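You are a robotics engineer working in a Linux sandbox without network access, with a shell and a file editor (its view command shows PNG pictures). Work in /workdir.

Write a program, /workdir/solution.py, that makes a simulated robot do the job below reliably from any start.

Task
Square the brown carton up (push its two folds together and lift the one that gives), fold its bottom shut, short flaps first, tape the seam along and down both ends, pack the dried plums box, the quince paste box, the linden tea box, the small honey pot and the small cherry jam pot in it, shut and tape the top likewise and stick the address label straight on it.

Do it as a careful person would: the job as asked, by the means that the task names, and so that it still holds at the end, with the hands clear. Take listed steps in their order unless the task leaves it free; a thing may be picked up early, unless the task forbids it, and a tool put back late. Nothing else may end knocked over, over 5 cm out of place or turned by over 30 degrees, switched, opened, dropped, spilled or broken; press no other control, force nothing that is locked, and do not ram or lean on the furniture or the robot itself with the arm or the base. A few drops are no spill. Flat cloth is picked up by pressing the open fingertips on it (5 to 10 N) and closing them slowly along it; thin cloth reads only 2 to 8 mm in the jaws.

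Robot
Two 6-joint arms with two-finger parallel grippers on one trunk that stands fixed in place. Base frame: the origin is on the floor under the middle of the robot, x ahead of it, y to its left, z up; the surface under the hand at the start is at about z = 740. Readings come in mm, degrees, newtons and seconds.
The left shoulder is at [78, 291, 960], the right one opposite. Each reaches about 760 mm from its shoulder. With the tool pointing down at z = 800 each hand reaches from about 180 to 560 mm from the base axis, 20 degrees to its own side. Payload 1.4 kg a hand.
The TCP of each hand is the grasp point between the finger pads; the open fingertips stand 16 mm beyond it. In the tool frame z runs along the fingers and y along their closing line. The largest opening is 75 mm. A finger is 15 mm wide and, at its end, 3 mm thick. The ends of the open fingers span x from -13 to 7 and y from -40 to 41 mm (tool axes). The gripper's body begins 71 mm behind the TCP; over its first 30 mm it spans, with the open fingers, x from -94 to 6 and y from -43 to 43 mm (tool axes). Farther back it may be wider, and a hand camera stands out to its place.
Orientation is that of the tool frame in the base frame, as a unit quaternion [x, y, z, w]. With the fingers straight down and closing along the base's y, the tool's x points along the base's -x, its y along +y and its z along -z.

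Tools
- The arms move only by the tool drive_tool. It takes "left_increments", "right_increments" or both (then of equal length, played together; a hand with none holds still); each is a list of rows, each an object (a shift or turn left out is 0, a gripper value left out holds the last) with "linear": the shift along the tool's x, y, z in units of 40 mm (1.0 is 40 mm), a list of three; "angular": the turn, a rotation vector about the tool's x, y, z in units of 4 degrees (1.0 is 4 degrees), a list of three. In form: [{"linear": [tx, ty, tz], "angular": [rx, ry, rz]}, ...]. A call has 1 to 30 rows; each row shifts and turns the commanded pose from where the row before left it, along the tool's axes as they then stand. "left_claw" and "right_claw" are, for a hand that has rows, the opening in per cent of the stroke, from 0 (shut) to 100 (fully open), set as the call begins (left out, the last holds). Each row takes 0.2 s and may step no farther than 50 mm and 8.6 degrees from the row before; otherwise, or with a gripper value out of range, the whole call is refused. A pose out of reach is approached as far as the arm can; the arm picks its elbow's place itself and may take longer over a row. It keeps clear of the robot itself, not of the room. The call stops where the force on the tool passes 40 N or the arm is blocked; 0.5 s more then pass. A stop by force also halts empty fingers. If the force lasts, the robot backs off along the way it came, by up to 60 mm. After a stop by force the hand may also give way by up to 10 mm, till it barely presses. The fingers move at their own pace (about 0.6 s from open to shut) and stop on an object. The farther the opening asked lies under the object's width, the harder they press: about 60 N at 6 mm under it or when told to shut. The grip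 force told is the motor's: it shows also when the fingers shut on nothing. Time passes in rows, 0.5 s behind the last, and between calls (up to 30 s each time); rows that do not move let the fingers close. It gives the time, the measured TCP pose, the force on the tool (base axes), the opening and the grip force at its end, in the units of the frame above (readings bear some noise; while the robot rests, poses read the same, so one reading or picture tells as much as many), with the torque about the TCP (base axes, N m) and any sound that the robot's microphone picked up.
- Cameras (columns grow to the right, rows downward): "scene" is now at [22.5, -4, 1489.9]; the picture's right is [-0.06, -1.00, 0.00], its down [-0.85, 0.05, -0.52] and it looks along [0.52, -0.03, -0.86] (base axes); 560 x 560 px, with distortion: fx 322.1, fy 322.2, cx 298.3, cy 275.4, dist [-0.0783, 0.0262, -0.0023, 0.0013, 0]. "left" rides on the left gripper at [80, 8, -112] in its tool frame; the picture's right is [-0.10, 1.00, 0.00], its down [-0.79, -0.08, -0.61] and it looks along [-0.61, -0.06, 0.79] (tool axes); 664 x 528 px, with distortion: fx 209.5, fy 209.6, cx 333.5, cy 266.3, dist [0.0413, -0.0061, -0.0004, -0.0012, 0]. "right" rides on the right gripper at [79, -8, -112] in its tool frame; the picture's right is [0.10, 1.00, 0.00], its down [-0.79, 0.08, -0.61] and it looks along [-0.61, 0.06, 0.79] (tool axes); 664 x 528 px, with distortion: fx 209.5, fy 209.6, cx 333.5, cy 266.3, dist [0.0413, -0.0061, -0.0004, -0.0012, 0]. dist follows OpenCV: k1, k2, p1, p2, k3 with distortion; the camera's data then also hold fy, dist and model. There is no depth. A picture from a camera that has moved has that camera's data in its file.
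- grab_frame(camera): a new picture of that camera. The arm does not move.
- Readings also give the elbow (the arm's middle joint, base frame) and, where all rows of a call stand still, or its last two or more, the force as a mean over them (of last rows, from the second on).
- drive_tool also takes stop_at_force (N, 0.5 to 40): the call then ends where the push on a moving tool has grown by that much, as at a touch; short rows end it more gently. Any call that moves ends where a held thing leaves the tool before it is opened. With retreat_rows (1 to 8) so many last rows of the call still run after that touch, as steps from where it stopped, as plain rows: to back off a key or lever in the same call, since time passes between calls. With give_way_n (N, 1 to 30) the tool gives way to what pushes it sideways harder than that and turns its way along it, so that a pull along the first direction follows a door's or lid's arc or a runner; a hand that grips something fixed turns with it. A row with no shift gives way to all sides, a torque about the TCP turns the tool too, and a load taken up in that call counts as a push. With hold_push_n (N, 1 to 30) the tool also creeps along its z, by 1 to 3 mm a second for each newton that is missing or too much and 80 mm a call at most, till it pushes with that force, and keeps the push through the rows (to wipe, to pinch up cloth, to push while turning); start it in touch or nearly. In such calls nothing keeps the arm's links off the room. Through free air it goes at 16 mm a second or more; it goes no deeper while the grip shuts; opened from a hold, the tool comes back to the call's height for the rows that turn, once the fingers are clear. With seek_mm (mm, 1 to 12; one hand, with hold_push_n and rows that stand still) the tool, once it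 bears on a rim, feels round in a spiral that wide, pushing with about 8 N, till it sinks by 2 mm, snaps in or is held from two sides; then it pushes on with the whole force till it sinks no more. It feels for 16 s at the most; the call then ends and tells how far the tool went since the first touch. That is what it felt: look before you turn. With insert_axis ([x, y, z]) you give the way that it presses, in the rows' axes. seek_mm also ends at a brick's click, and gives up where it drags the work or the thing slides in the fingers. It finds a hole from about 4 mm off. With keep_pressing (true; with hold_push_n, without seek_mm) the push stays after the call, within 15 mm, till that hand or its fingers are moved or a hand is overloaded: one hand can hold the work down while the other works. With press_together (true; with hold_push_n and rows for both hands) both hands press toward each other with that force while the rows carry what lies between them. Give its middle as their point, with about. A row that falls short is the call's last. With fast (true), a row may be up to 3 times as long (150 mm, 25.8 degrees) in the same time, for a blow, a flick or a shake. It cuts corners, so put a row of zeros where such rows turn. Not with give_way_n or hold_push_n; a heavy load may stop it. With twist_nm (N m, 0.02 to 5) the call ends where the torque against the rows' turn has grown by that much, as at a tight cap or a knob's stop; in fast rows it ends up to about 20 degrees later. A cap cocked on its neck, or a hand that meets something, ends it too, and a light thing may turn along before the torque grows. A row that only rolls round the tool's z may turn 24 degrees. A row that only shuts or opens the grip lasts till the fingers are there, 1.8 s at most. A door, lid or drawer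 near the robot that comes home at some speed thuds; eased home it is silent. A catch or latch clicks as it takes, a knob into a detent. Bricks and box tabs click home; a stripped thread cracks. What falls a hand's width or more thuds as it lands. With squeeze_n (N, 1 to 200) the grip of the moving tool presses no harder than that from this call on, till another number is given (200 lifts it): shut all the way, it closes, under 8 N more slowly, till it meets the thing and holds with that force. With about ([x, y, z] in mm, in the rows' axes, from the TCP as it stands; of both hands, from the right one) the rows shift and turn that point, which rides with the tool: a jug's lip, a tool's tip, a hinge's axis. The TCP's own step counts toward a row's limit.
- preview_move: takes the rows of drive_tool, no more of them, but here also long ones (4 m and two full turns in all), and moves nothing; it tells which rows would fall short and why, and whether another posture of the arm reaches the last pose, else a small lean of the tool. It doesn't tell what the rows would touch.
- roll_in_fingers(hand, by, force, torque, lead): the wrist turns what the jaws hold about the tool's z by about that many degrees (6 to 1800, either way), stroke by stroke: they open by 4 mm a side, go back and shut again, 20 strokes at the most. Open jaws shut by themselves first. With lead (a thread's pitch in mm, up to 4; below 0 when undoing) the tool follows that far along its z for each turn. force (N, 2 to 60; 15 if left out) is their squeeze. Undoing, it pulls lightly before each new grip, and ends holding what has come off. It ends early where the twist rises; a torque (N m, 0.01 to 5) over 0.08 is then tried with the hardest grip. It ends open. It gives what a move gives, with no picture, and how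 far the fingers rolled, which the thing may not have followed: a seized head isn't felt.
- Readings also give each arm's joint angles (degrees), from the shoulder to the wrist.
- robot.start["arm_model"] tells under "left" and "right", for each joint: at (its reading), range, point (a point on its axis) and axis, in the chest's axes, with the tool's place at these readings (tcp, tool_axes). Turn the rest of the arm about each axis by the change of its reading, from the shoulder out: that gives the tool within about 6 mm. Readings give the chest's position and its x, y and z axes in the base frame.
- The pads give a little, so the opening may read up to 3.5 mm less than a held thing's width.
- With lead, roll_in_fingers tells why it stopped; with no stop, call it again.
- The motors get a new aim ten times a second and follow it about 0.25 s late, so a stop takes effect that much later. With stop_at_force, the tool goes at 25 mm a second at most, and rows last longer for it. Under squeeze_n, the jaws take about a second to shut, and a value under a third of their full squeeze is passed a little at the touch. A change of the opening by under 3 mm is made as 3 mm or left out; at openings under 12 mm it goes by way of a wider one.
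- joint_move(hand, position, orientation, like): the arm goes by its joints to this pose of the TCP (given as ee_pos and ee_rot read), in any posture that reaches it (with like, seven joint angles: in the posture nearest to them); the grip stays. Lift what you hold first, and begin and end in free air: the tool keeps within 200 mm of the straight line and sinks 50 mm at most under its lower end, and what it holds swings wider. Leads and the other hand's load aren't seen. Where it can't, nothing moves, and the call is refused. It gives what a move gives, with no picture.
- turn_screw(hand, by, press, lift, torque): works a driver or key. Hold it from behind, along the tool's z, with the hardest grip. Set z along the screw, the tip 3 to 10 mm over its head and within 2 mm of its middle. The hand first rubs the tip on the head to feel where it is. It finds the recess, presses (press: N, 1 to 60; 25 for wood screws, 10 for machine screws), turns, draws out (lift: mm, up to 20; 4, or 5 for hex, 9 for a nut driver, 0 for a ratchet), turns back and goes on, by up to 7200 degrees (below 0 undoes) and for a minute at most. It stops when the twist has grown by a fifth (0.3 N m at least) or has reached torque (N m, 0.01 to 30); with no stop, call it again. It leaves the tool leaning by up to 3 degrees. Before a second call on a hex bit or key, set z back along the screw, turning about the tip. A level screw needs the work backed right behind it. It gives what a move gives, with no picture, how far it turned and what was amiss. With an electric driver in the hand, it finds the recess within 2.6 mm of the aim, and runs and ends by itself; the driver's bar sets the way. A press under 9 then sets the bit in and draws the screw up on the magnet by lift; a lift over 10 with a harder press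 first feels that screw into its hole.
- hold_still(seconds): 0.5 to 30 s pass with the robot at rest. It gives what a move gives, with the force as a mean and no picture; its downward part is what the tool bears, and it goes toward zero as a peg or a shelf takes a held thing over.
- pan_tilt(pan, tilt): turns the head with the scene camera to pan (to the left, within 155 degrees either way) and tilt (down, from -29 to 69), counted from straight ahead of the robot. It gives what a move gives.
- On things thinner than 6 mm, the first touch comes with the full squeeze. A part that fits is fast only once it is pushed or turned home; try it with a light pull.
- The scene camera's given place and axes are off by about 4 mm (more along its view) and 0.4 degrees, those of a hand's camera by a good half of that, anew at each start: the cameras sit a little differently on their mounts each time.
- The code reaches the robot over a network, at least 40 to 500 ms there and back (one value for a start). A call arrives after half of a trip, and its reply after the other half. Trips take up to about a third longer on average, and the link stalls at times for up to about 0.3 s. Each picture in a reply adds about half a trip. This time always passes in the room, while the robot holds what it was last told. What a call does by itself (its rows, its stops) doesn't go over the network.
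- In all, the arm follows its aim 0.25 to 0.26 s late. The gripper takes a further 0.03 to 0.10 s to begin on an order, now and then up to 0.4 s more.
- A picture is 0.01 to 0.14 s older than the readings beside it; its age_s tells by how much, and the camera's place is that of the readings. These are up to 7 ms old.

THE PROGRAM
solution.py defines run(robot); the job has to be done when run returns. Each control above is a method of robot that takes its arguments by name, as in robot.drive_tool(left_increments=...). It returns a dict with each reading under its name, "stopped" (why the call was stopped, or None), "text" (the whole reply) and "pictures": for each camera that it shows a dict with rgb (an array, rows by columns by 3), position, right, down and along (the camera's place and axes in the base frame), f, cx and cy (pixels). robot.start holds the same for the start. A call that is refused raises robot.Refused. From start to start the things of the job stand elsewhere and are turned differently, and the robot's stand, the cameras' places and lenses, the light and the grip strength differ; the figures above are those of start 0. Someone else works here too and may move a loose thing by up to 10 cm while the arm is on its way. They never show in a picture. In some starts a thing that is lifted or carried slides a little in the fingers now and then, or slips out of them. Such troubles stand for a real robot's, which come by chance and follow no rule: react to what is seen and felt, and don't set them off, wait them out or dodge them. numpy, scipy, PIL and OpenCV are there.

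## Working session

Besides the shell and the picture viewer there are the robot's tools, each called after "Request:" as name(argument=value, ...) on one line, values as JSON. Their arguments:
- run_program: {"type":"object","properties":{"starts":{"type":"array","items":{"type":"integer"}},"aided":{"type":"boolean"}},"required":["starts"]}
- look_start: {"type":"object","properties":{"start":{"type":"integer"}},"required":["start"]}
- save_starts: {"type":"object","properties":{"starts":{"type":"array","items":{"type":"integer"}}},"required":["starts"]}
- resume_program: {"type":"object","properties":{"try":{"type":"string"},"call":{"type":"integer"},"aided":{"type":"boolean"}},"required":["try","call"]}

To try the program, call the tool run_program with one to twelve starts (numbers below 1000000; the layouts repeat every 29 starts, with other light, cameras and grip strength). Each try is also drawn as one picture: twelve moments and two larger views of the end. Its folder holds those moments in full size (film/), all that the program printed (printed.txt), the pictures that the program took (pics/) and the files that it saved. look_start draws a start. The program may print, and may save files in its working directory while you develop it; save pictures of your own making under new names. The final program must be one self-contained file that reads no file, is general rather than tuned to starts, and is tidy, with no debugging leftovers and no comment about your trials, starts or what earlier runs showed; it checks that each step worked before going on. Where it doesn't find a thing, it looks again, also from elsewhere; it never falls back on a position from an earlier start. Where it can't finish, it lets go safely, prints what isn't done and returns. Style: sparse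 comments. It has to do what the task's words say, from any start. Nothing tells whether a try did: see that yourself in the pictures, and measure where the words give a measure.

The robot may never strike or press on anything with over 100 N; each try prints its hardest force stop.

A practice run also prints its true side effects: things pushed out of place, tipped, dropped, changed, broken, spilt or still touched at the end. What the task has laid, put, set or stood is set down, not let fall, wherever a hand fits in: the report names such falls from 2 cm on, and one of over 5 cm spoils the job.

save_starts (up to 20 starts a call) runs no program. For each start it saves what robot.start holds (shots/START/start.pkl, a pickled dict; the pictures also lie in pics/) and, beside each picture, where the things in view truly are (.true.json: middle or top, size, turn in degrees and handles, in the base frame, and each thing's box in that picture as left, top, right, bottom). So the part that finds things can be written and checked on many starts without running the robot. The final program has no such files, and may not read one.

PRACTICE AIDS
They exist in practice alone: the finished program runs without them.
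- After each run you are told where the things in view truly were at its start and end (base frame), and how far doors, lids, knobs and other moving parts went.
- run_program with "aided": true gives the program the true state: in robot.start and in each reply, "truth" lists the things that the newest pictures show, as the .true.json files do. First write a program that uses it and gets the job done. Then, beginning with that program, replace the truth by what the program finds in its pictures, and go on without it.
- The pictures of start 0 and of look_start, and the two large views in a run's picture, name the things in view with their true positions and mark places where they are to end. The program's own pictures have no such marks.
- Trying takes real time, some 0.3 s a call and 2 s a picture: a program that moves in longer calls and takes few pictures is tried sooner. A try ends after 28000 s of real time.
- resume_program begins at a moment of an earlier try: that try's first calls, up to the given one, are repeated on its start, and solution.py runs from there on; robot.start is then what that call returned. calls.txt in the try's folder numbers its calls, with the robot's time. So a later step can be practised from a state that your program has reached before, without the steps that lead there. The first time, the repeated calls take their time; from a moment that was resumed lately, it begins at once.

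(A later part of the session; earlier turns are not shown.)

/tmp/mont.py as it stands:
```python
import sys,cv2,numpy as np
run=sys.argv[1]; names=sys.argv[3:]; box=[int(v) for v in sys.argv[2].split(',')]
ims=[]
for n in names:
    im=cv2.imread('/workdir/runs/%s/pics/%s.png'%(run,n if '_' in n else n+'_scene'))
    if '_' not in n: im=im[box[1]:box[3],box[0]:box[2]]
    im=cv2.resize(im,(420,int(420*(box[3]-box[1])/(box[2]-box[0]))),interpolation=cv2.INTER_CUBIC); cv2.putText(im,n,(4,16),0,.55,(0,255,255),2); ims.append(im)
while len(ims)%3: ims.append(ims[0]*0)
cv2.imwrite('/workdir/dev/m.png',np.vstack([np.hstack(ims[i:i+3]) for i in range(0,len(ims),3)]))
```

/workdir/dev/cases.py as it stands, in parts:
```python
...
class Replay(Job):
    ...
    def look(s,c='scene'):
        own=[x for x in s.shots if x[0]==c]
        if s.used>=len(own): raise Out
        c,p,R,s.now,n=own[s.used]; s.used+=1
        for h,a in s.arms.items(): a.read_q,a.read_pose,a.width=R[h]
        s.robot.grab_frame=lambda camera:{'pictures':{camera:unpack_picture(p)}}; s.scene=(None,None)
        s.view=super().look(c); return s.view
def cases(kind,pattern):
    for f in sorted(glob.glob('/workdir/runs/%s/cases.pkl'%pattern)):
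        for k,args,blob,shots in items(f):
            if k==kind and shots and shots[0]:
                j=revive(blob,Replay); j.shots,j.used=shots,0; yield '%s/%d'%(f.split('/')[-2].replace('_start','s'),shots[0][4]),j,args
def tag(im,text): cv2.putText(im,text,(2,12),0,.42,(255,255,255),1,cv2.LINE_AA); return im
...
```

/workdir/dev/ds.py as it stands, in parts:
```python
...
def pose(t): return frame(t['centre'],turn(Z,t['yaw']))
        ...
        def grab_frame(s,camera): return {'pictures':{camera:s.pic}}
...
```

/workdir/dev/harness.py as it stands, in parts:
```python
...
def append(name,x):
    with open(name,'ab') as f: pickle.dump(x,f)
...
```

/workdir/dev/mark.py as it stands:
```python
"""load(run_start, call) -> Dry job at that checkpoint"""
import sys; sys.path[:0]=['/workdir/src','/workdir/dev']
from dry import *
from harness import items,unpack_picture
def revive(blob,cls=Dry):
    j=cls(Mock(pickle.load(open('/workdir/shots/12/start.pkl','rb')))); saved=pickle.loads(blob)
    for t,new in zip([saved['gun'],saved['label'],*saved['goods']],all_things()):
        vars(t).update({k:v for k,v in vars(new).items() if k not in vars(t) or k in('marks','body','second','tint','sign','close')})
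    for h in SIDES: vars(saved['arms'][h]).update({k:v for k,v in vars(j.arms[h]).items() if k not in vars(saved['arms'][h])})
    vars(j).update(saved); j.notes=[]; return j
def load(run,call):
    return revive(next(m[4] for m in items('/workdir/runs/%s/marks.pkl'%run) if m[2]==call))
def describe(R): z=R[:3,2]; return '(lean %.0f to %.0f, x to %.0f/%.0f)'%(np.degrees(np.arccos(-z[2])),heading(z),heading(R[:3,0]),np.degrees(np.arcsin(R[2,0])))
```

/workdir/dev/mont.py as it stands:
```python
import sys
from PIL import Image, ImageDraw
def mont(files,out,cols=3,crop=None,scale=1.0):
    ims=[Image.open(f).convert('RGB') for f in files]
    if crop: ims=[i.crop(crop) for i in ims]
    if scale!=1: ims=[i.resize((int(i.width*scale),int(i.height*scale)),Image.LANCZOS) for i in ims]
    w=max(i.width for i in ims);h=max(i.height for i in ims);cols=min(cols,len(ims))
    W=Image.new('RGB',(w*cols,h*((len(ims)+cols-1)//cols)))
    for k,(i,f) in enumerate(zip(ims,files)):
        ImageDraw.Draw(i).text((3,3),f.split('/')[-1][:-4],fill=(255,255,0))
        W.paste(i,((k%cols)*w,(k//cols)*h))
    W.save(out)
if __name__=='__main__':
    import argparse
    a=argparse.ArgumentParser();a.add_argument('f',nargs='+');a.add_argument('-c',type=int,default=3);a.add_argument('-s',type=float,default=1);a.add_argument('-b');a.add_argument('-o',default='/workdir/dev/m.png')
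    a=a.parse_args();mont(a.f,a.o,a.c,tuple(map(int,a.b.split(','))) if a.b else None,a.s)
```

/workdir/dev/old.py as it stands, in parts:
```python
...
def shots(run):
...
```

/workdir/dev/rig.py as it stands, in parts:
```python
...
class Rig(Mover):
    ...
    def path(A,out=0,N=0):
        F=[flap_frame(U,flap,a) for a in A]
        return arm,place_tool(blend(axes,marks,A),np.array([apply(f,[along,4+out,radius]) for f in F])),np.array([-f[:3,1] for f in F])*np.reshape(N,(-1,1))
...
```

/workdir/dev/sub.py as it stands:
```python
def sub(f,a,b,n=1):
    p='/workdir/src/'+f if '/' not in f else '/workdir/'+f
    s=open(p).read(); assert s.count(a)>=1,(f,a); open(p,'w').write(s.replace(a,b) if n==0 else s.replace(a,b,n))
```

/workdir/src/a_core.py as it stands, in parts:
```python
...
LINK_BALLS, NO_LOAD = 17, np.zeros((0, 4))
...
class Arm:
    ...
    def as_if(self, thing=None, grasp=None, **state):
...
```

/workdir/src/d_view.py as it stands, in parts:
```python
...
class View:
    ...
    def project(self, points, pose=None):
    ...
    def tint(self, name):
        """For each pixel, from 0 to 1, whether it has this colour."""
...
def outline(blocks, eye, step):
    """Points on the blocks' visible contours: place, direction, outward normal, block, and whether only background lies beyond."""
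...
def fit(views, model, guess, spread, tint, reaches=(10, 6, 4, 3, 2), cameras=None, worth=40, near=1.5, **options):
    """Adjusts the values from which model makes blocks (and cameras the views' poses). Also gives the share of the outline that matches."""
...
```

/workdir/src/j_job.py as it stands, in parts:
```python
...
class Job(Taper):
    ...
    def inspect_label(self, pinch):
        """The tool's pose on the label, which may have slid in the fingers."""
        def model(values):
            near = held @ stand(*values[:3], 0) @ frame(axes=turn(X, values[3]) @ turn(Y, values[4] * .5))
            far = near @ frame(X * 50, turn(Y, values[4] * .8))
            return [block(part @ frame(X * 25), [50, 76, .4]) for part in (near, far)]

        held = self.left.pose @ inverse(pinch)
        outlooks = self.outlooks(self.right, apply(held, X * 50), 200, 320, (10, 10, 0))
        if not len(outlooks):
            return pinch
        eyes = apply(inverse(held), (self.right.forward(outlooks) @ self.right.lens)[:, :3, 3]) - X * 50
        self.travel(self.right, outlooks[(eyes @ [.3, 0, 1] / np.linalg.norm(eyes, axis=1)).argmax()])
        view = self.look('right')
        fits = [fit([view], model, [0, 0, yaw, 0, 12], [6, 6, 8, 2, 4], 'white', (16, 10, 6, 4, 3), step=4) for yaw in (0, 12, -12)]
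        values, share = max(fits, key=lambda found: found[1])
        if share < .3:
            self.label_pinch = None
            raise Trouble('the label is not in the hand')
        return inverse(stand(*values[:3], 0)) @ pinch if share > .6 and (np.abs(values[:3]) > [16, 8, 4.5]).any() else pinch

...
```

View /workdir/dev/m.png

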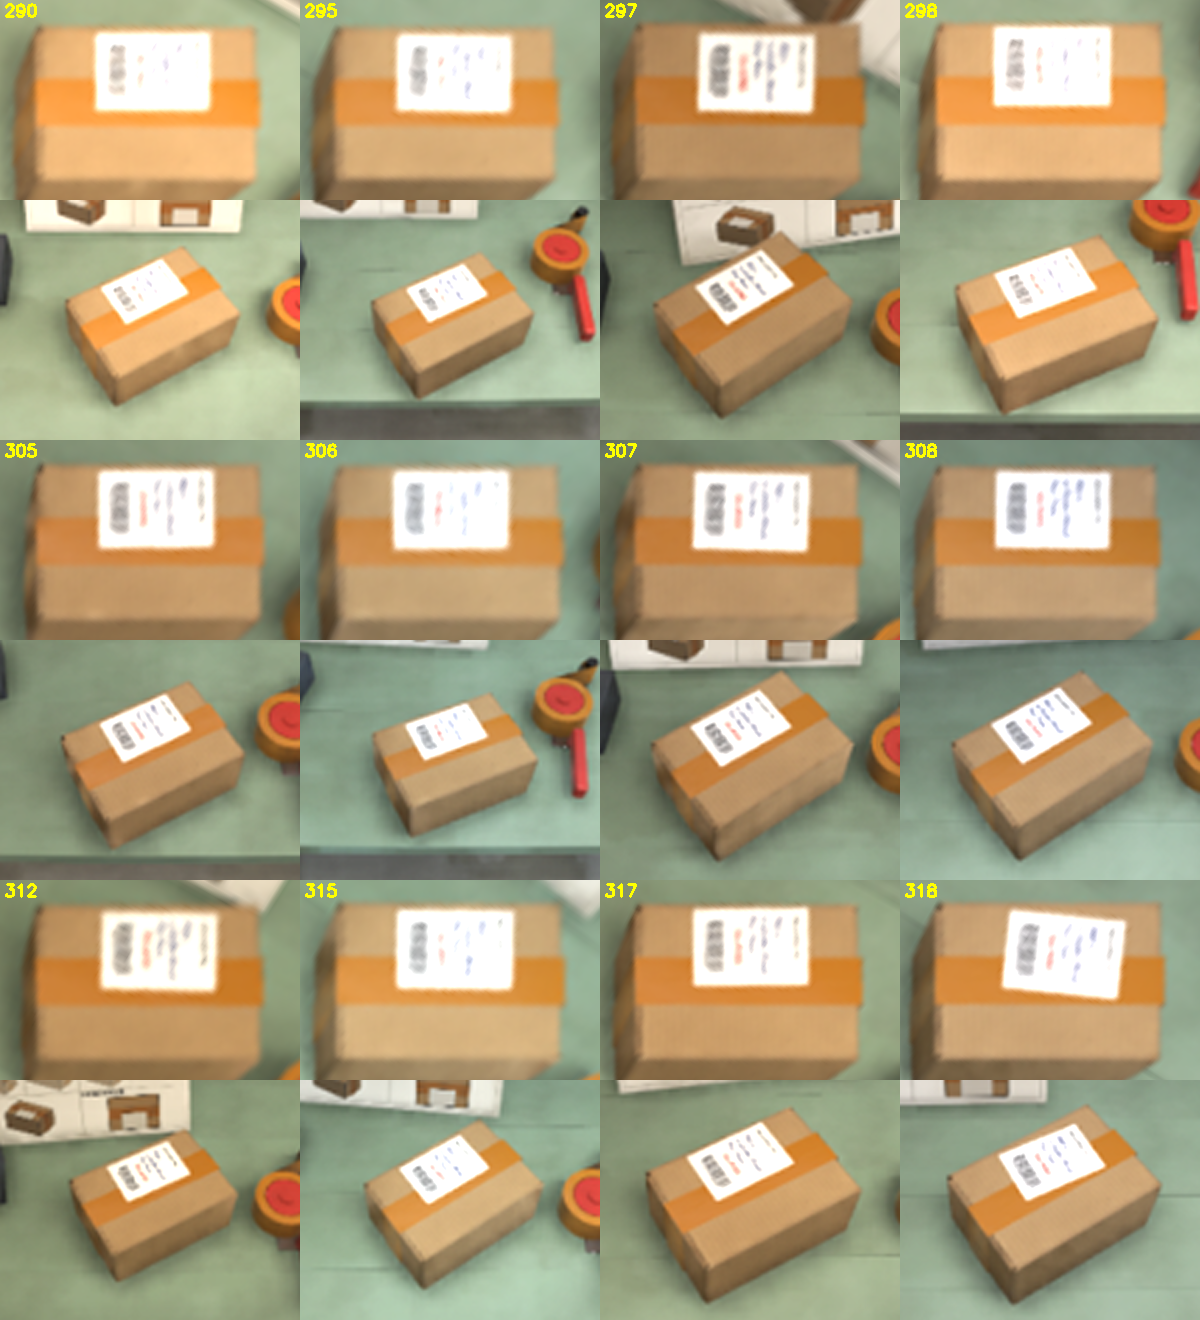

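```bash
cd /workdir; for r in 290:880:1130 312:1900:2200; do IFS=: read s a b <<< $r; echo == $s; awk -v a=$a -v b=$b '$2>a && $2<b && $4!="drive_tool" && $4!="preview_move" {printf "%s@%s %s; ", $1,$2,substr($4,1,4)}' runs/107_start$s/calls.txt; echo; ls runs/107_start$s/pics | grep png | sort -n | tail -42 | tr '\n' ' '; echo; done; awk '$2>940 && $2<985 {printf "%s@%s %s; ", $1,$2,substr($4,1,4)}' runs/107_start290/calls.txt;  awk '$2>1060 && $2<1110 {printf "%s@%s %s; ", $1,$2,substr($4,1,4)}' runs/107_start290/calls.txt
```

```text
== 290
509@987.3 join; 512@992.9 hold; 518@1003.0 grab; 522@1014.8 join; 542@1051.6 grab; 565@1105.5 join; 570@1114.8 join; 571@1115.1 grab; 578@1126.0 hold; 579@1126.3 grab; 
228_scene.png 255_scene.png 288_scene.png 308_scene.png 334_scene.png 356_scene.png 393_scene.png 413_scene.png 438_scene.png 450_scene.png 456_right.png 467_right.png 484_right.png 570_scene.png 594_scene.png 624_scene.png 632_left.png 654_scene.png 663_left.png 684_scene.png 692_right.png 713_scene.png 721_right.png 742_scene.png 749_left.png 773_scene.png 798_scene.png 817_scene.png 857_scene.png 874_scene.png 900_scene.png 911_scene.png 917_right.png 928_right.png 944_right.png 1031_scene.png 1056_scene.png 1062_left.png 1077_right.png 1115_scene.png 1122_right.png 1146_scene.png 
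== 312
1045@1916.8 hold; 1046@1917.0 grab; 1103@2003.4 join; 1108@2017.2 join; 1113@2024.8 hold; 1119@2034.0 grab; 1125@2045.7 hold; 1126@2045.8 grab; 1132@2054.3 hold; 1135@2059.0 hold; 1136@2059.2 grab; 1145@2081.8 join; 1148@2085.2 hold; 1149@2085.4 grab; 1180@2128.4 join; 1219@2187.0 join; 
473_right.png 482_right.png 498_right.png 588_scene.png 595_right.png 605_right.png 623_right.png 708_scene.png 734_scene.png 762_scene.png 769_left.png 775_scene.png 785_left.png 808_scene.png 815_left.png 837_scene.png 842_right.png 861_scene.png 869_right.png 890_scene.png 898_left.png 921_scene.png 943_scene.png 965_scene.png 1004_scene.png 1030_scene.png 1054_scene.png 1066_scene.png 1073_right.png 1083_right.png 1097_right.png 1171_scene.png 1178_right.png 1188_right.png 1201_right.png 1287_scene.png 1309_scene.png 1317_left.png 1330_right.png 1366_scene.png 1371_right.png 1388_scene.png 
493@940.6 driv; 494@942.0 driv; 495@943.3 driv; 496@945.3 driv; 497@947.3 driv; 498@949.0 driv; 499@949.4 prev; 500@955.9 driv; 501@962.2 prev; 502@967.5 driv; 503@972.9 driv; 504@973.9 driv; 505@975.2 driv; 506@975.6 prev; 507@981.2 driv; 546@1061.8 driv; 547@1063.0 driv; 548@1064.3 driv; 549@1064.6 prev; 550@1069.8 driv; 551@1070.9 driv; 552@1072.1 driv; 553@1073.3 driv; 554@1075.9 driv; 555@1077.8 driv; 556@1080.7 driv; 557@1085.5 driv; 558@1090.3 driv; 559@1094.6 driv; 560@1096.0 driv; 561@1096.9 driv; 562@1099.1 driv; 563@1099.5 prev; 564@1104.6 driv; 565@1105.5 join; 566@1106.5 driv; 567@1108.6 driv; 568@1108.9 prev; 
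```

```bash
cd /workdir; python3 /tmp/mont.py 107_start290 230,170,500,380 450 570 594 624 654 1031; cp dev/m.png dev/m1.png; python3 /tmp/mont.py 107_start312 230,170,500,380 1066 1171 1287; python3 -c "
import cv2,numpy as np; cv2.imwrite('dev/m.png',np.vstack([cv2.imread('dev/m1.png'),cv2.imread('dev/m.png')]))"
```

```text
(no output)
```

View /workdir/dev/m.png

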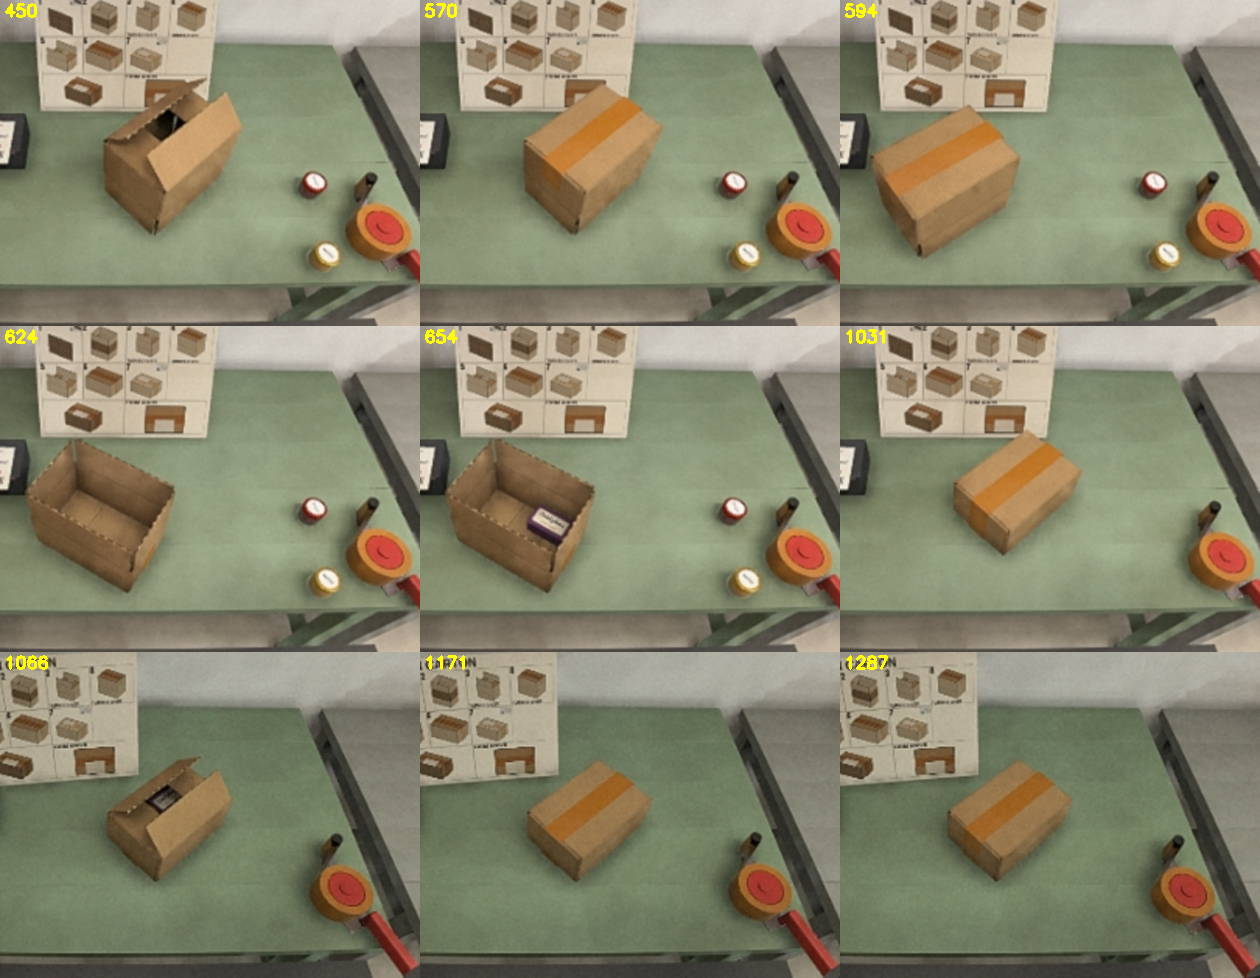

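```bash
cd /workdir; cp solution.py old/solution_107.py; cat > solution.py <<'E'
import pickle
def run(robot):
    out=[robot.start]
    for c in ('right','scene','left'):
        g=robot.grab_frame(camera=c); out.append(g)
        print(c,[(t['name'],t.get('centre'),t.get('yaw'),t.get('tilt')) for t in g.get('truth') or [] if 'label' in t['name'] or t['name']=='brown carton'])
    pickle.dump(out,open('look.pkl','wb'))
E
```

```text
(no output)
```

Request:
resume_program(try="107_start318", call=1015, aided=true)

```text
start 318: the program ran to its end; ended at 1781 s after 3 calls; force stops 1, the hardest at 40 N; side effects: sk address is still touched; picture: runs/108_start318/film.png
truly, at the start (base frame, mm): brown carton middle [402.0, 63.0, 742.0], turned -59.0 degrees; dried plums box middle [410.0, 269.0, 758.0], turned 41.0 degrees; brown carton inside top [363.0, 40.0, 818.0], turned -59.0 degrees; quince paste box middle [296.0, 293.0, 754.0], turned 124.0 degrees; linden tea box middle [469.0, 417.0, 760.0], turned -125.0 degrees; small honey pot middle [368.0, -485.0, 761.0], turned -91.0 degrees; small cherry jam pot middle [573.0, -508.0, 761.0], turned 69.0 degrees; address label middle [537.0, 275.0, 815.0], turned -85.0 degrees; brown carton left wall middle [384.0, 93.0, 748.0], turned to 2.0 degrees (shut 90.0, open 0.0); brown carton left top flap middle [457.0, 136.0, 748.0], turned to 0.0 degrees (shut 90.0, open 0.0); brown carton left bottom flap middle [311.0, 50.0, 748.0], turned to 0.0 degrees (shut 90.0, open 0.0); brown carton front top flap middle [478.0, 108.0, 742.0], turned to 0.0 degrees (shut 90.0, open 0.0); brown carton front bottom flap middle [325.0, 18.0, 742.0], turned to 0.0 degrees (shut 90.0, open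 0.0); brown carton back bottom flap middle [401.0, -111.0, 751.0], turned to 0.0 degrees (shut 90.0, open 0.0); label feeder middle [563.0, 277.0, 777.0], turned -85.0 degrees; brown carton back wall middle [478.0, -66.0, 751.0], turned to 178.0 degrees (shut 90.0, open 0.0)
truly, at the end (base frame, mm): brown carton middle [521.0, -29.0, 792.0], turned -57.0 degrees; address label middle [494.0, -69.0, 912.0], turned -148.0 degrees; brown carton front top flap middle [489.0, -50.0, 843.0], turned to 90.2 degrees (shut 90.0, open 0.0); brown carton left top flap middle [417.0, -9.0, 839.0], turned to 89.9 degrees (shut 90.0, open 0.0); brown carton back top flap middle [424.0, -91.0, 843.0], turned to 90.2 degrees (shut 90.0, open 0.0); brown carton right top flap middle [496.0, -133.0, 839.0], turned to 89.9 degrees (shut 90.0, open 0.0); brown carton left wall middle [396.0, 23.0, 792.0], turned to 90.0 degrees (shut 90.0, open 0.0); brown carton back wall middle [392.0, -112.0, 792.0], turned to 90.0 degrees (shut 90.0, open 0.0); brown carton right wall middle [517.0, -165.0, 792.0], turned to 90.0 degrees (shut 90.0, open 0.0); brown carton left bottom flap middle [417.0, -9.0, 745.0], turned to 89.7 degrees (shut 90.0, open 0.0); leaflet middle [761.0, 135.0, 873.0], turned -89.0 degrees; label feeder middle [563.0, 277.0, 777.0], turned -85.0 degrees
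truly, parts that move: brown carton left wall turns from 90 (shut) to 0 (open) degrees: 2 at the start, 2 to 135 on the way, 90 at the end; brown carton left top flap turns from 90 (shut) to 0 (open) degrees: 0 at the start, 0 to 141.3 on the way, 89.9 at the end; brown carton left bottom flap turns from 90 (shut) to 0 (open) degrees: 0 at the start, 0 to 144.9 on the way, 89.7 at the end; brown carton front top flap turns from 90 (shut) to 0 (open) degrees: 0 at the start, -1.9 to 90.3 on the way, 90.2 at the end; brown carton front bottom flap turns from 90 (shut) to 0 (open) degrees: 0 at the start, -0.8 to 90.3 on the way, 90 at the end; brown carton back bottom flap turns from 90 (shut) to 0 (open) degrees: 0 at the start, -14.6 to 90.3 on the way, 90 at the end; brown carton back wall turns from 90 (shut) to 0 (open) degrees: 178 at the start, 45 to 178 on the way, 90 at the end; brown carton back top flap turns from 90 (shut) to 0 (open) degrees: 0 at the start, -1.2 to 90.3 on the way, 90.2 at the end
right [('brown carton', [521.0, -29.0, 792.0], -57.0, 90), ('address label', [494.0, -69.0, 912.0], -148.0, 45)]
scene [('brown carton', [521.0, -29.0, 792.0], -57.0, 90), ('address label', [494.0, -69.0, 912.0], -148.0, 45)]
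left [('brown carton', [521.0, -29.0, 792.0], -57.0, 90), ('address label', [494.0, -69.0, 912.0], -148.0, 45), ('label feeder', [563.0, 277.0, 777.0], -85.0, 0)]
```

```bash
cd /workdir; grep -h "label in hand" runs/10[2-5]*/log.txt | cut -c1-170; grep -h "label truth" runs/10[2-5]*/log.txt | cut -c1-150; cat dev/cases.py | head -40; python3 - <<'E'
import pickle,cv2,numpy as np
o=pickle.load(open('runs/108_start318/look.pkl','rb'))
ims=[o[1]['pictures']['right']['rgb'],o[3]['pictures']['left']['rgb']]
cv2.imwrite('dev/m.png',np.hstack(ims)[:,:,::-1])
E
```

```text
 1266  2068   label in hand [-10.6   2.7   3.1   2.3  11.3] 0.6923076923076923 truth ([495.0, -15.0, 913.0], -143.0) held [472.6   8.8 -53.3]
 1066  1919   label in hand [ 3.7  4.8 -0.2  0.7 12.3] 0.6410256410256411 truth ([497.0, -48.0, 912.0], -144.0) held [474.  -24.1 -53.4]
 1110  2003   label in hand [-12.3   2.    1.    0.8  10.6] 0.8846153846153846 truth ([496.0, -61.0, 911.0], -147.0) held [473.9 -37.  -56.2]
 1182  2023   label in hand [-0.1  1.1  0.3 -0.6 12.5] 0.7297297297297297 truth ([478.0, 2.0, 916.0], -157.0) held [463.6  31.4 -67.2]
 1433  2428   label in hand [-2.4 -0.3  0.3  0.6 12.2] 0.6774193548387096 truth ([497.0, -63.0, 915.0], -145.0) held [478.9 -37.8 -55.5]
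 1165  2002   label in hand [ 1.4  1.  -0.4  0.1 12.5] 0.65 truth ([476.0, -81.0, 910.0], -151.0) held [460.2 -54.9 -60.6]
 1098  1921   label in hand [ 5.2  1.6 -1.8 -0.1 11.5] 0.8409090909090909 truth ([439.0, -71.0, 909.0], -151.0) held [417.1 -41.  -58.8]
 1216  2196   label in hand [ 0.6 -1.6  0.3  0.  12.5] 0.6333333333333333 truth ([520.0, -129.0, 912.0], -137.0) held [ 499.4 -106.6  -47.7]
 1228  2305   label in hand [ 0.  -0.7  0.1 -0.4 12.5] 0.7073170731707317 truth ([484.0, 12.0, 913.0], -170.0) held [480.3  43.5 -80.3]
 1148  2016   label in hand [ 7.   2.8  0.3  0.  12. ] 0.75 truth ([479.0, -19.0, 912.0], -152.0) held [459.5   9.9 -62.5]
 1304  2166   label truth in box (array([-16.1, -25.8,  52.8]), np.float64(-3.6484984697472953), 0) planned [  0. -33.]
 1110  2029   label truth in box (array([ -5.3, -29.9,  52.8]), np.float64(-1.0300436767579413), 0) planned [  0. -33.]
 1147  2109   label truth in box (array([-16.1, -30.1,  52.8]), np.float64(-1.0914535109018857), 0) planned [  0. -33.]
 1219  2123   label truth in box (array([ -7.5, -30.3,  52.8]), np.float64(0.037956729751044804), 0) planned [  0. -33.]
 1472  2529   label truth in box (array([ -2.5, -30.2,  52.8]), np.float64(-0.5123184847120683), 0) planned [  0. -33.]
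 1200  2099   label truth in box (array([ -2.5, -30.7,  52.8]), np.float64(-1.1044345825573316), 0) planned [  0. -33.]
 1135  2018   label truth in box (array([-10.6,  29. ,  52.8]), np.float64(-1.6011796439783268), 0) planned [ 0. 33.]
 1255  2301   label truth in box (array([ -1.7, -31.4,  52.8]), np.float64(0.5582908865451088), 0) planned [  0. -33.]
 1263  2406   label truth in box (array([ -2.2, -31.1,  52.8]), np.float64(-0.015134540716701395), 0) planned [  0. -33.]
 1189  2120   label truth in box (array([  0.6, -32. ,  52.8]), np.float64(0.689370851596891), 0) planned [  0. -33.]
"""replay perception cases: python3 dev/cases.py KIND RUNGLOB [-o] ; overlays -> dev/m.png"""
import sys; sys.path[:0]=['/workdir/src','/workdir/dev']
from mark import *
from ds import over,sheet
class Out(Exception): pass
class Replay(Job):
    def park(s,*a): pass
    def wait(s,t): pass
    def travel(s,*a,**k): pass
    def take(s,r): return r
    def look(s,c='scene'):
        own=[x for x in s.shots if x[0]==c]
        if s.used>=len(own): raise Out
        c,p,R,s.now,n=own[s.used]; s.used+=1
        for h,a in s.arms.items(): a.read_q,a.read_pose,a.width=R[h]
        s.robot.grab_frame=lambda camera:{'pictures':{camera:unpack_picture(p)}}; s.scene=(None,None)
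        s.view=super().look(c); return s.view
def cases(kind,pattern):
    for f in sorted(glob.glob('/workdir/runs/%s/cases.pkl'%pattern)):
        for k,args,blob,shots in items(f):
            if k==kind and shots and shots[0]:
                j=revive(blob,Replay); j.shots,j.used=shots,0; yield '%s/%d'%(f.split('/')[-2].replace('_start','s'),shots[0][4]),j,args
def tag(im,text): cv2.putText(im,text,(2,12),0,.42,(255,255,255),1,cv2.LINE_AA); return im
if __name__=='__main__':
    ims=[]
    for name,j,args in cases('box',sys.argv[1]):
        want=[round(j.angles[f]) for f in FLAPS]; t=time.time()
        try: j.see_box()
        except (Out,Trouble): print(name,'NOT FOUND'); continue
        got=[round(j.angles[f]) for f in FLAPS]; w=j.now.get('brown carton'); e=''
        if w: p=apply(inverse(j.box),w['centre']); e=np.array([p[0],abs(p[1])-HALF[1],wrap(w['yaw']-spot(j.box)[2],180)]).round(1)
        print(name,spot(j.box),want,'->',got,'err',e,'%.1fs'%(time.time()-t))
        ims.append(tag(over(j.view,panels(j.box,j.angles),crop=240),name))
    sheet(ims[-24:],6)
```

View /workdir/dev/m.png

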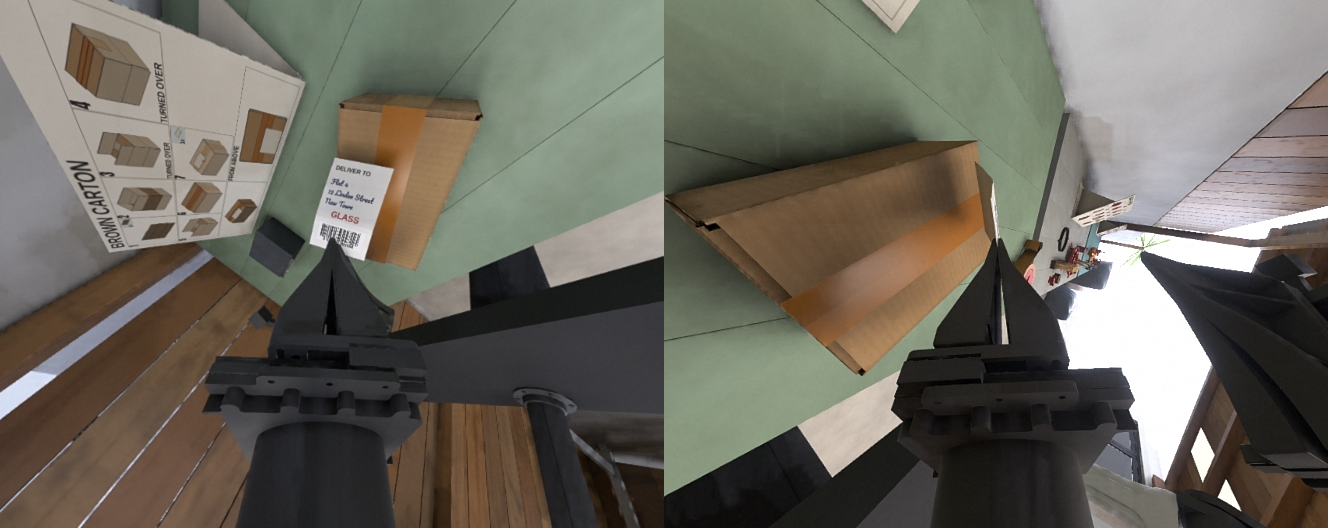

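```bash
cd /workdir; grep -n "def over" -A14 dev/ds.py; cat > /tmp/lab.py <<'E'
import sys; sys.path[:0]=['/workdir/src','/workdir/dev']
from cases import *
import j_job
F=j_job.fit; ims=[]
for name,j,args in cases('label','10[0-5]*'):
    out=[]
    def spy(views,model,*a,**k): r=F(views,model,*a,**k); out.append((r,model)); return r
    j_job.fit=spy
    c,p,R,now,n=j.shots[-1]
    try: j.inspect_label(*args)
    except Exception as e: print(name,repr(e)); continue
    (v,s),model=max(out,key=lambda o:o[0][1]); print(name,[ (o[0][0].round(0),round(o[0][1],2)) for o in out])
    view=j.view; c=view.project(model(v)[1][0][:3,3]).astype(int)
    im=np.clip(view.rgb,0,255).astype(np.uint8)[:,:,::-1].copy(); t=(view.tint('white')*255).astype(np.uint8)
    big=cv2.resize(im,None,fx=2,fy=2,interpolation=cv2.INTER_CUBIC)
    for pt in view.project(outline(model(v),view.pose[:3,3],4)[0]): cv2.circle(big,tuple((pt*2+.5).astype(int)),1,(0,0,255),-1)
    a=np.pad(big,((200,200),(200,200),(0,0)))[c[1]*2+100:c[1]*2+340,c[0]*2+100:c[0]*2+300]
    b=np.pad(cv2.resize(t*(view.clear>.5)+60*(view.clear<=.5).astype(np.uint8),None,fx=2,fy=2),200)[c[1]*2+100:c[1]*2+340,c[0]*2+100:c[0]*2+300]
    ims.append(tag(np.hstack([a,np.dstack([b]*3)]).copy(),name))
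while len(ims)%3: ims.append(ims[0]*0)
cv2.imwrite('/workdir/dev/m.png',np.vstack([np.hstack(ims[i:i+3]) for i in range(0,len(ims),3)]))
E
export OMP_NUM_THREADS=1; python3 /tmp/lab.py 2>&1 | sed 's/array//g; s/np.float64//g'
```

```text
30:def over(v,blocks,tint=None,reach=3,scale=1,crop=None,**k):
31-    """picture with the model's outline (cyan), found edges (red) and hidden parts (blue)"""
32-    im=np.clip(v.rgb-6,0,255).astype('u1'); im[v.clear<.5]=im[v.clear<.5]//2+np.array([0,0,70],'u1')
33-    P=v.project(outline(blocks,v.pose[:3,3],3)[0]) if blocks else np.zeros((0,2)); o=np.zeros(2)
34-    if crop:
35-        C=np.clip(P,0,660); m=(C.min(0)+C.max(0))/2; r=max(np.ptp(C,axis=0).max()*.6,15); o=np.round(m-r); n=int(2*r); scale=crop/n
36-        im=np.array(Image.fromarray(im).crop([*o.astype(int),*(o+n).astype(int)]))
37-    im=cv2.resize(im,(crop,crop),interpolation=cv2.INTER_CUBIC) if crop else cv2.resize(im,None,fx=scale,fy=scale,interpolation=cv2.INTER_AREA if scale<1 else cv2.INTER_CUBIC)
38-    def dots(P,c,r):
39-        for p in ((P-o+.5)*scale-.5).round().astype(int): cv2.circle(im,tuple(int(x) for x in np.clip(p,-9,9999)),r,c,-1)
40-    dots(P,(0,255,255),0)
41-    if tint: dots(find_edges(v,blocks,tint,reach,**k)[2],(255,0,0),1)
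42-    return im
43-def sheet(ims,cols,out='/workdir/dev/m.png'):
44-    h=max(i.shape[0] for i in ims); w=max(i.shape[1] for i in ims); W=np.zeros((h*-(-len(ims)//cols),w*min(cols,len(ims)),3),'u1')
105s31/1266 [(([ 2.,  4., -0.,  1., 12.]), (0.53)), (([-11.,   3.,   3.,   2.,  11.]), (0.69)), (([ -3.,   7., -14.,   0.,  11.]), (0.3))]
105s38/1066 [(([ 4.,  5., -0.,  1., 12.]), (0.64)), (([-2.,  2., 14.,  1., 11.]), (0.36)), (([ 3.,  5., -0.,  1., 12.]), (0.62))]
105s48/1110 [(([-13.,   2.,  -0.,   1.,  11.]), (0.88)), (([-12.,   2.,   1.,   1.,  11.]), (0.88)), (([ -3.,   5., -13.,  -0.,  14.]), (0.43))]
105s50/1182 [(([-0.,  1.,  0., -1., 12.]), (0.73)), (([-5., -2., 14.,  0., 11.]), (0.25)), (([-0.,  1.,  0., -0., 12.]), (0.71))]
105s52/1433 [(([-2., -0.,  0.,  1., 12.]), (0.68)), (([-2., -0.,  0.,  0., 13.]), (0.67)), (([-2., -0.,  0.,  1., 12.]), (0.64))]
105s61/1165 [(([ 1.,  1., -0.,  0., 13.]), (0.65)), (([-5., -2., 12., -0.,  8.]), (0.38)), (([ 1.,  1., -0.,  0., 12.]), (0.65))]
105s62/1098 [(([ 5.,  2., -2., -0., 11.]), (0.84)), (([-8.,  2., -1.,  0., 12.]), (0.71)), (([ 5.,  2., -2., -0., 11.]), (0.84))]
105s64/1216 [(([ 1., -2.,  0.,  0., 13.]), (0.62)), (([ 1., -2.,  0.,  0., 13.]), (0.63)), (([ -5.,   2., -13.,  -1.,  12.]), (0.26))]
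105s71/1228 [(([ 0., -1.,  0., -0., 13.]), (0.71)), (([ 0., -1.,  0., -0., 12.]), (0.71)), (([ 0., -1.,  0., -0., 13.]), (0.71))]
105s72/1148 [(([ 7.,  3.,  0.,  0., 12.]), (0.75)), (([ 1.,  1., 15.,  0., 11.]), (0.24)), (([ 7.,  3.,  0., -0., 12.]), (0.75))]
```

View /workdir/dev/m.png

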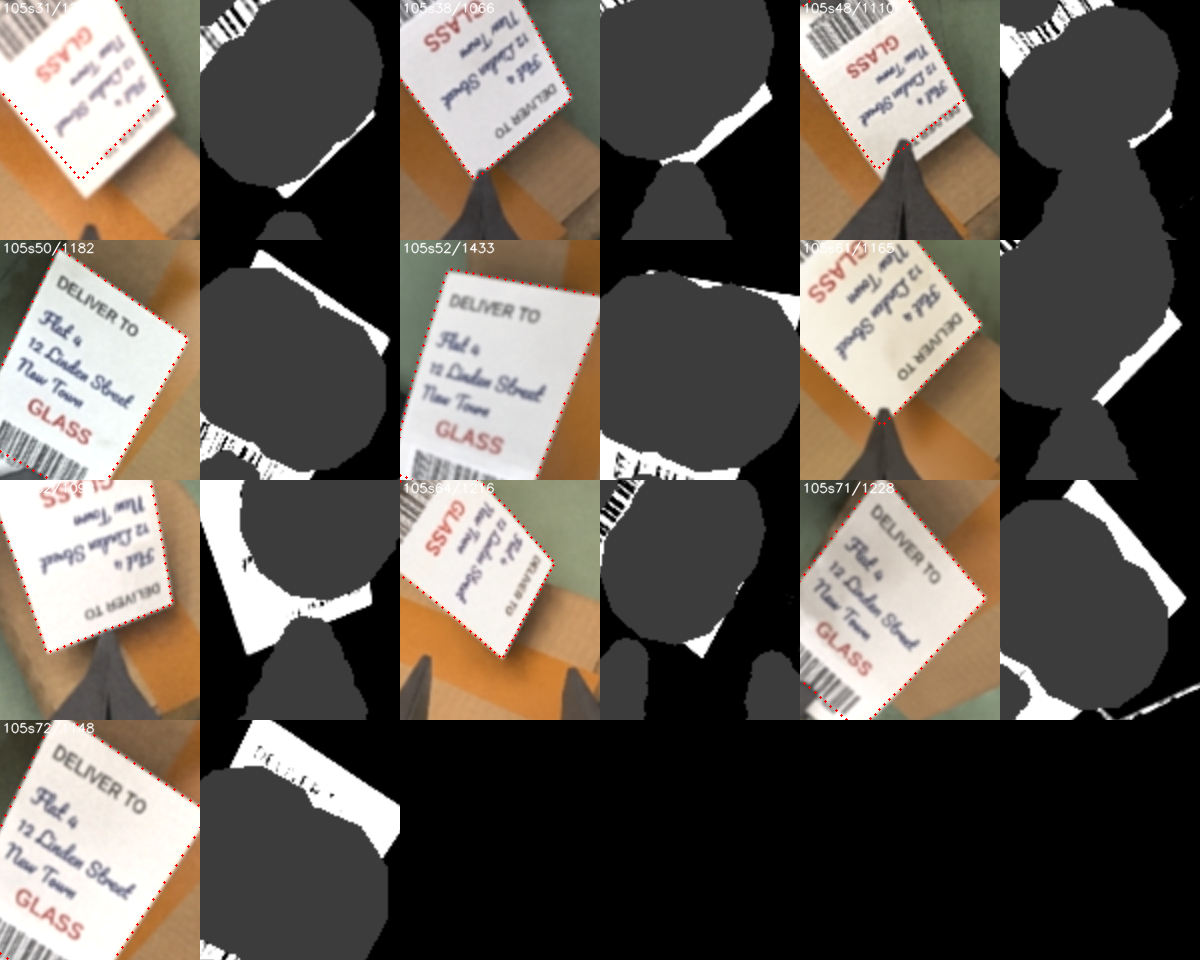

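```bash
cd /workdir; python3 - <<'E'
import sys; sys.path[:0]=['dev']
from sub import sub
sub('j_job.py',"""        view = self.look('right')
        fits = [fit([view], model, [0, 0, yaw""","""        with self.left.as_if(load=NO_LOAD):
            view = self.look('right')
        view.tints['white'] = cv2.morphologyEx(view.tint('white'), cv2.MORPH_CLOSE, np.ones((7, 7)))      # fills in the print
        fits = [fit([view], model, [0, 0, yaw""")
E
cat >> /tmp/lab.py <<'E'
E
sed -i 's/^        c,p,R,s.now,n=own/        c,p,R,s.now,n=own/' dev/cases.py; export OMP_NUM_THREADS=1; python3 /tmp/lab.py 2>&1 | sed 's/array//g; s/np.float64//g'
```

```text
105s31/1266 [(([ 2.,  4., -0.,  1., 12.]), (0.83)), (([ 2.,  4., -0.,  1., 12.]), (0.83)), (([ 2.,  4., -0.,  1., 12.]), (0.83))]
105s38/1066 [(([ 3.,  5., -1.,  1., 12.]), (0.81)), (([ 3.,  5., -1.,  1., 12.]), (0.81)), (([ 3.,  5., -1.,  1., 12.]), (0.81))]
105s48/1110 [(([ 0.,  2., -0.,  1., 12.]), (0.79)), (([ 0.,  2., -0.,  1., 12.]), (0.79)), (([ 0.,  2., -0.,  1., 12.]), (0.8))]
105s50/1182 [(([-0.,  1.,  0., -0., 12.]), (0.86)), (([-0.,  1.,  0., -0., 12.]), (0.86)), (([-0.,  1.,  0., -0., 12.]), (0.86))]
105s52/1433 [(([-2., -0.,  1.,  0., 13.]), (0.87)), (([-2., -0.,  1.,  0., 13.]), (0.87)), (([-2., -0.,  1.,  0., 13.]), (0.87))]
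105s61/1165 [(([ 1.,  1., -1.,  0., 12.]), (0.81)), (([ 1.,  1., -1.,  0., 12.]), (0.81)), (([ 1.,  1., -1.,  0., 12.]), (0.81))]
105s62/1098 [(([ 6.,  2., -2.,  1., 12.]), (0.83)), (([-8.,  2., -2.,  2., 10.]), (0.7)), (([ 6.,  2., -2.,  1., 12.]), (0.83))]
105s64/1216 [(([ 1., -2.,  1., -0., 13.]), (0.85)), (([ 1., -2.,  1., -0., 13.]), (0.85)), (([ 1., -2.,  0., -0., 13.]), (0.85))]
105s71/1228 [(([ 0., -1.,  0., -0., 13.]), (0.82)), (([ 0., -1.,  0., -0., 13.]), (0.82)), (([ 0., -1.,  0., -0., 13.]), (0.82))]
105s72/1148 [(([ 7.,  3.,  0.,  0., 12.]), (0.86)), (([ 7.,  3.,  0.,  0., 12.]), (0.86)), (([ 7.,  3.,  0.,  0., 12.]), (0.86))]
```

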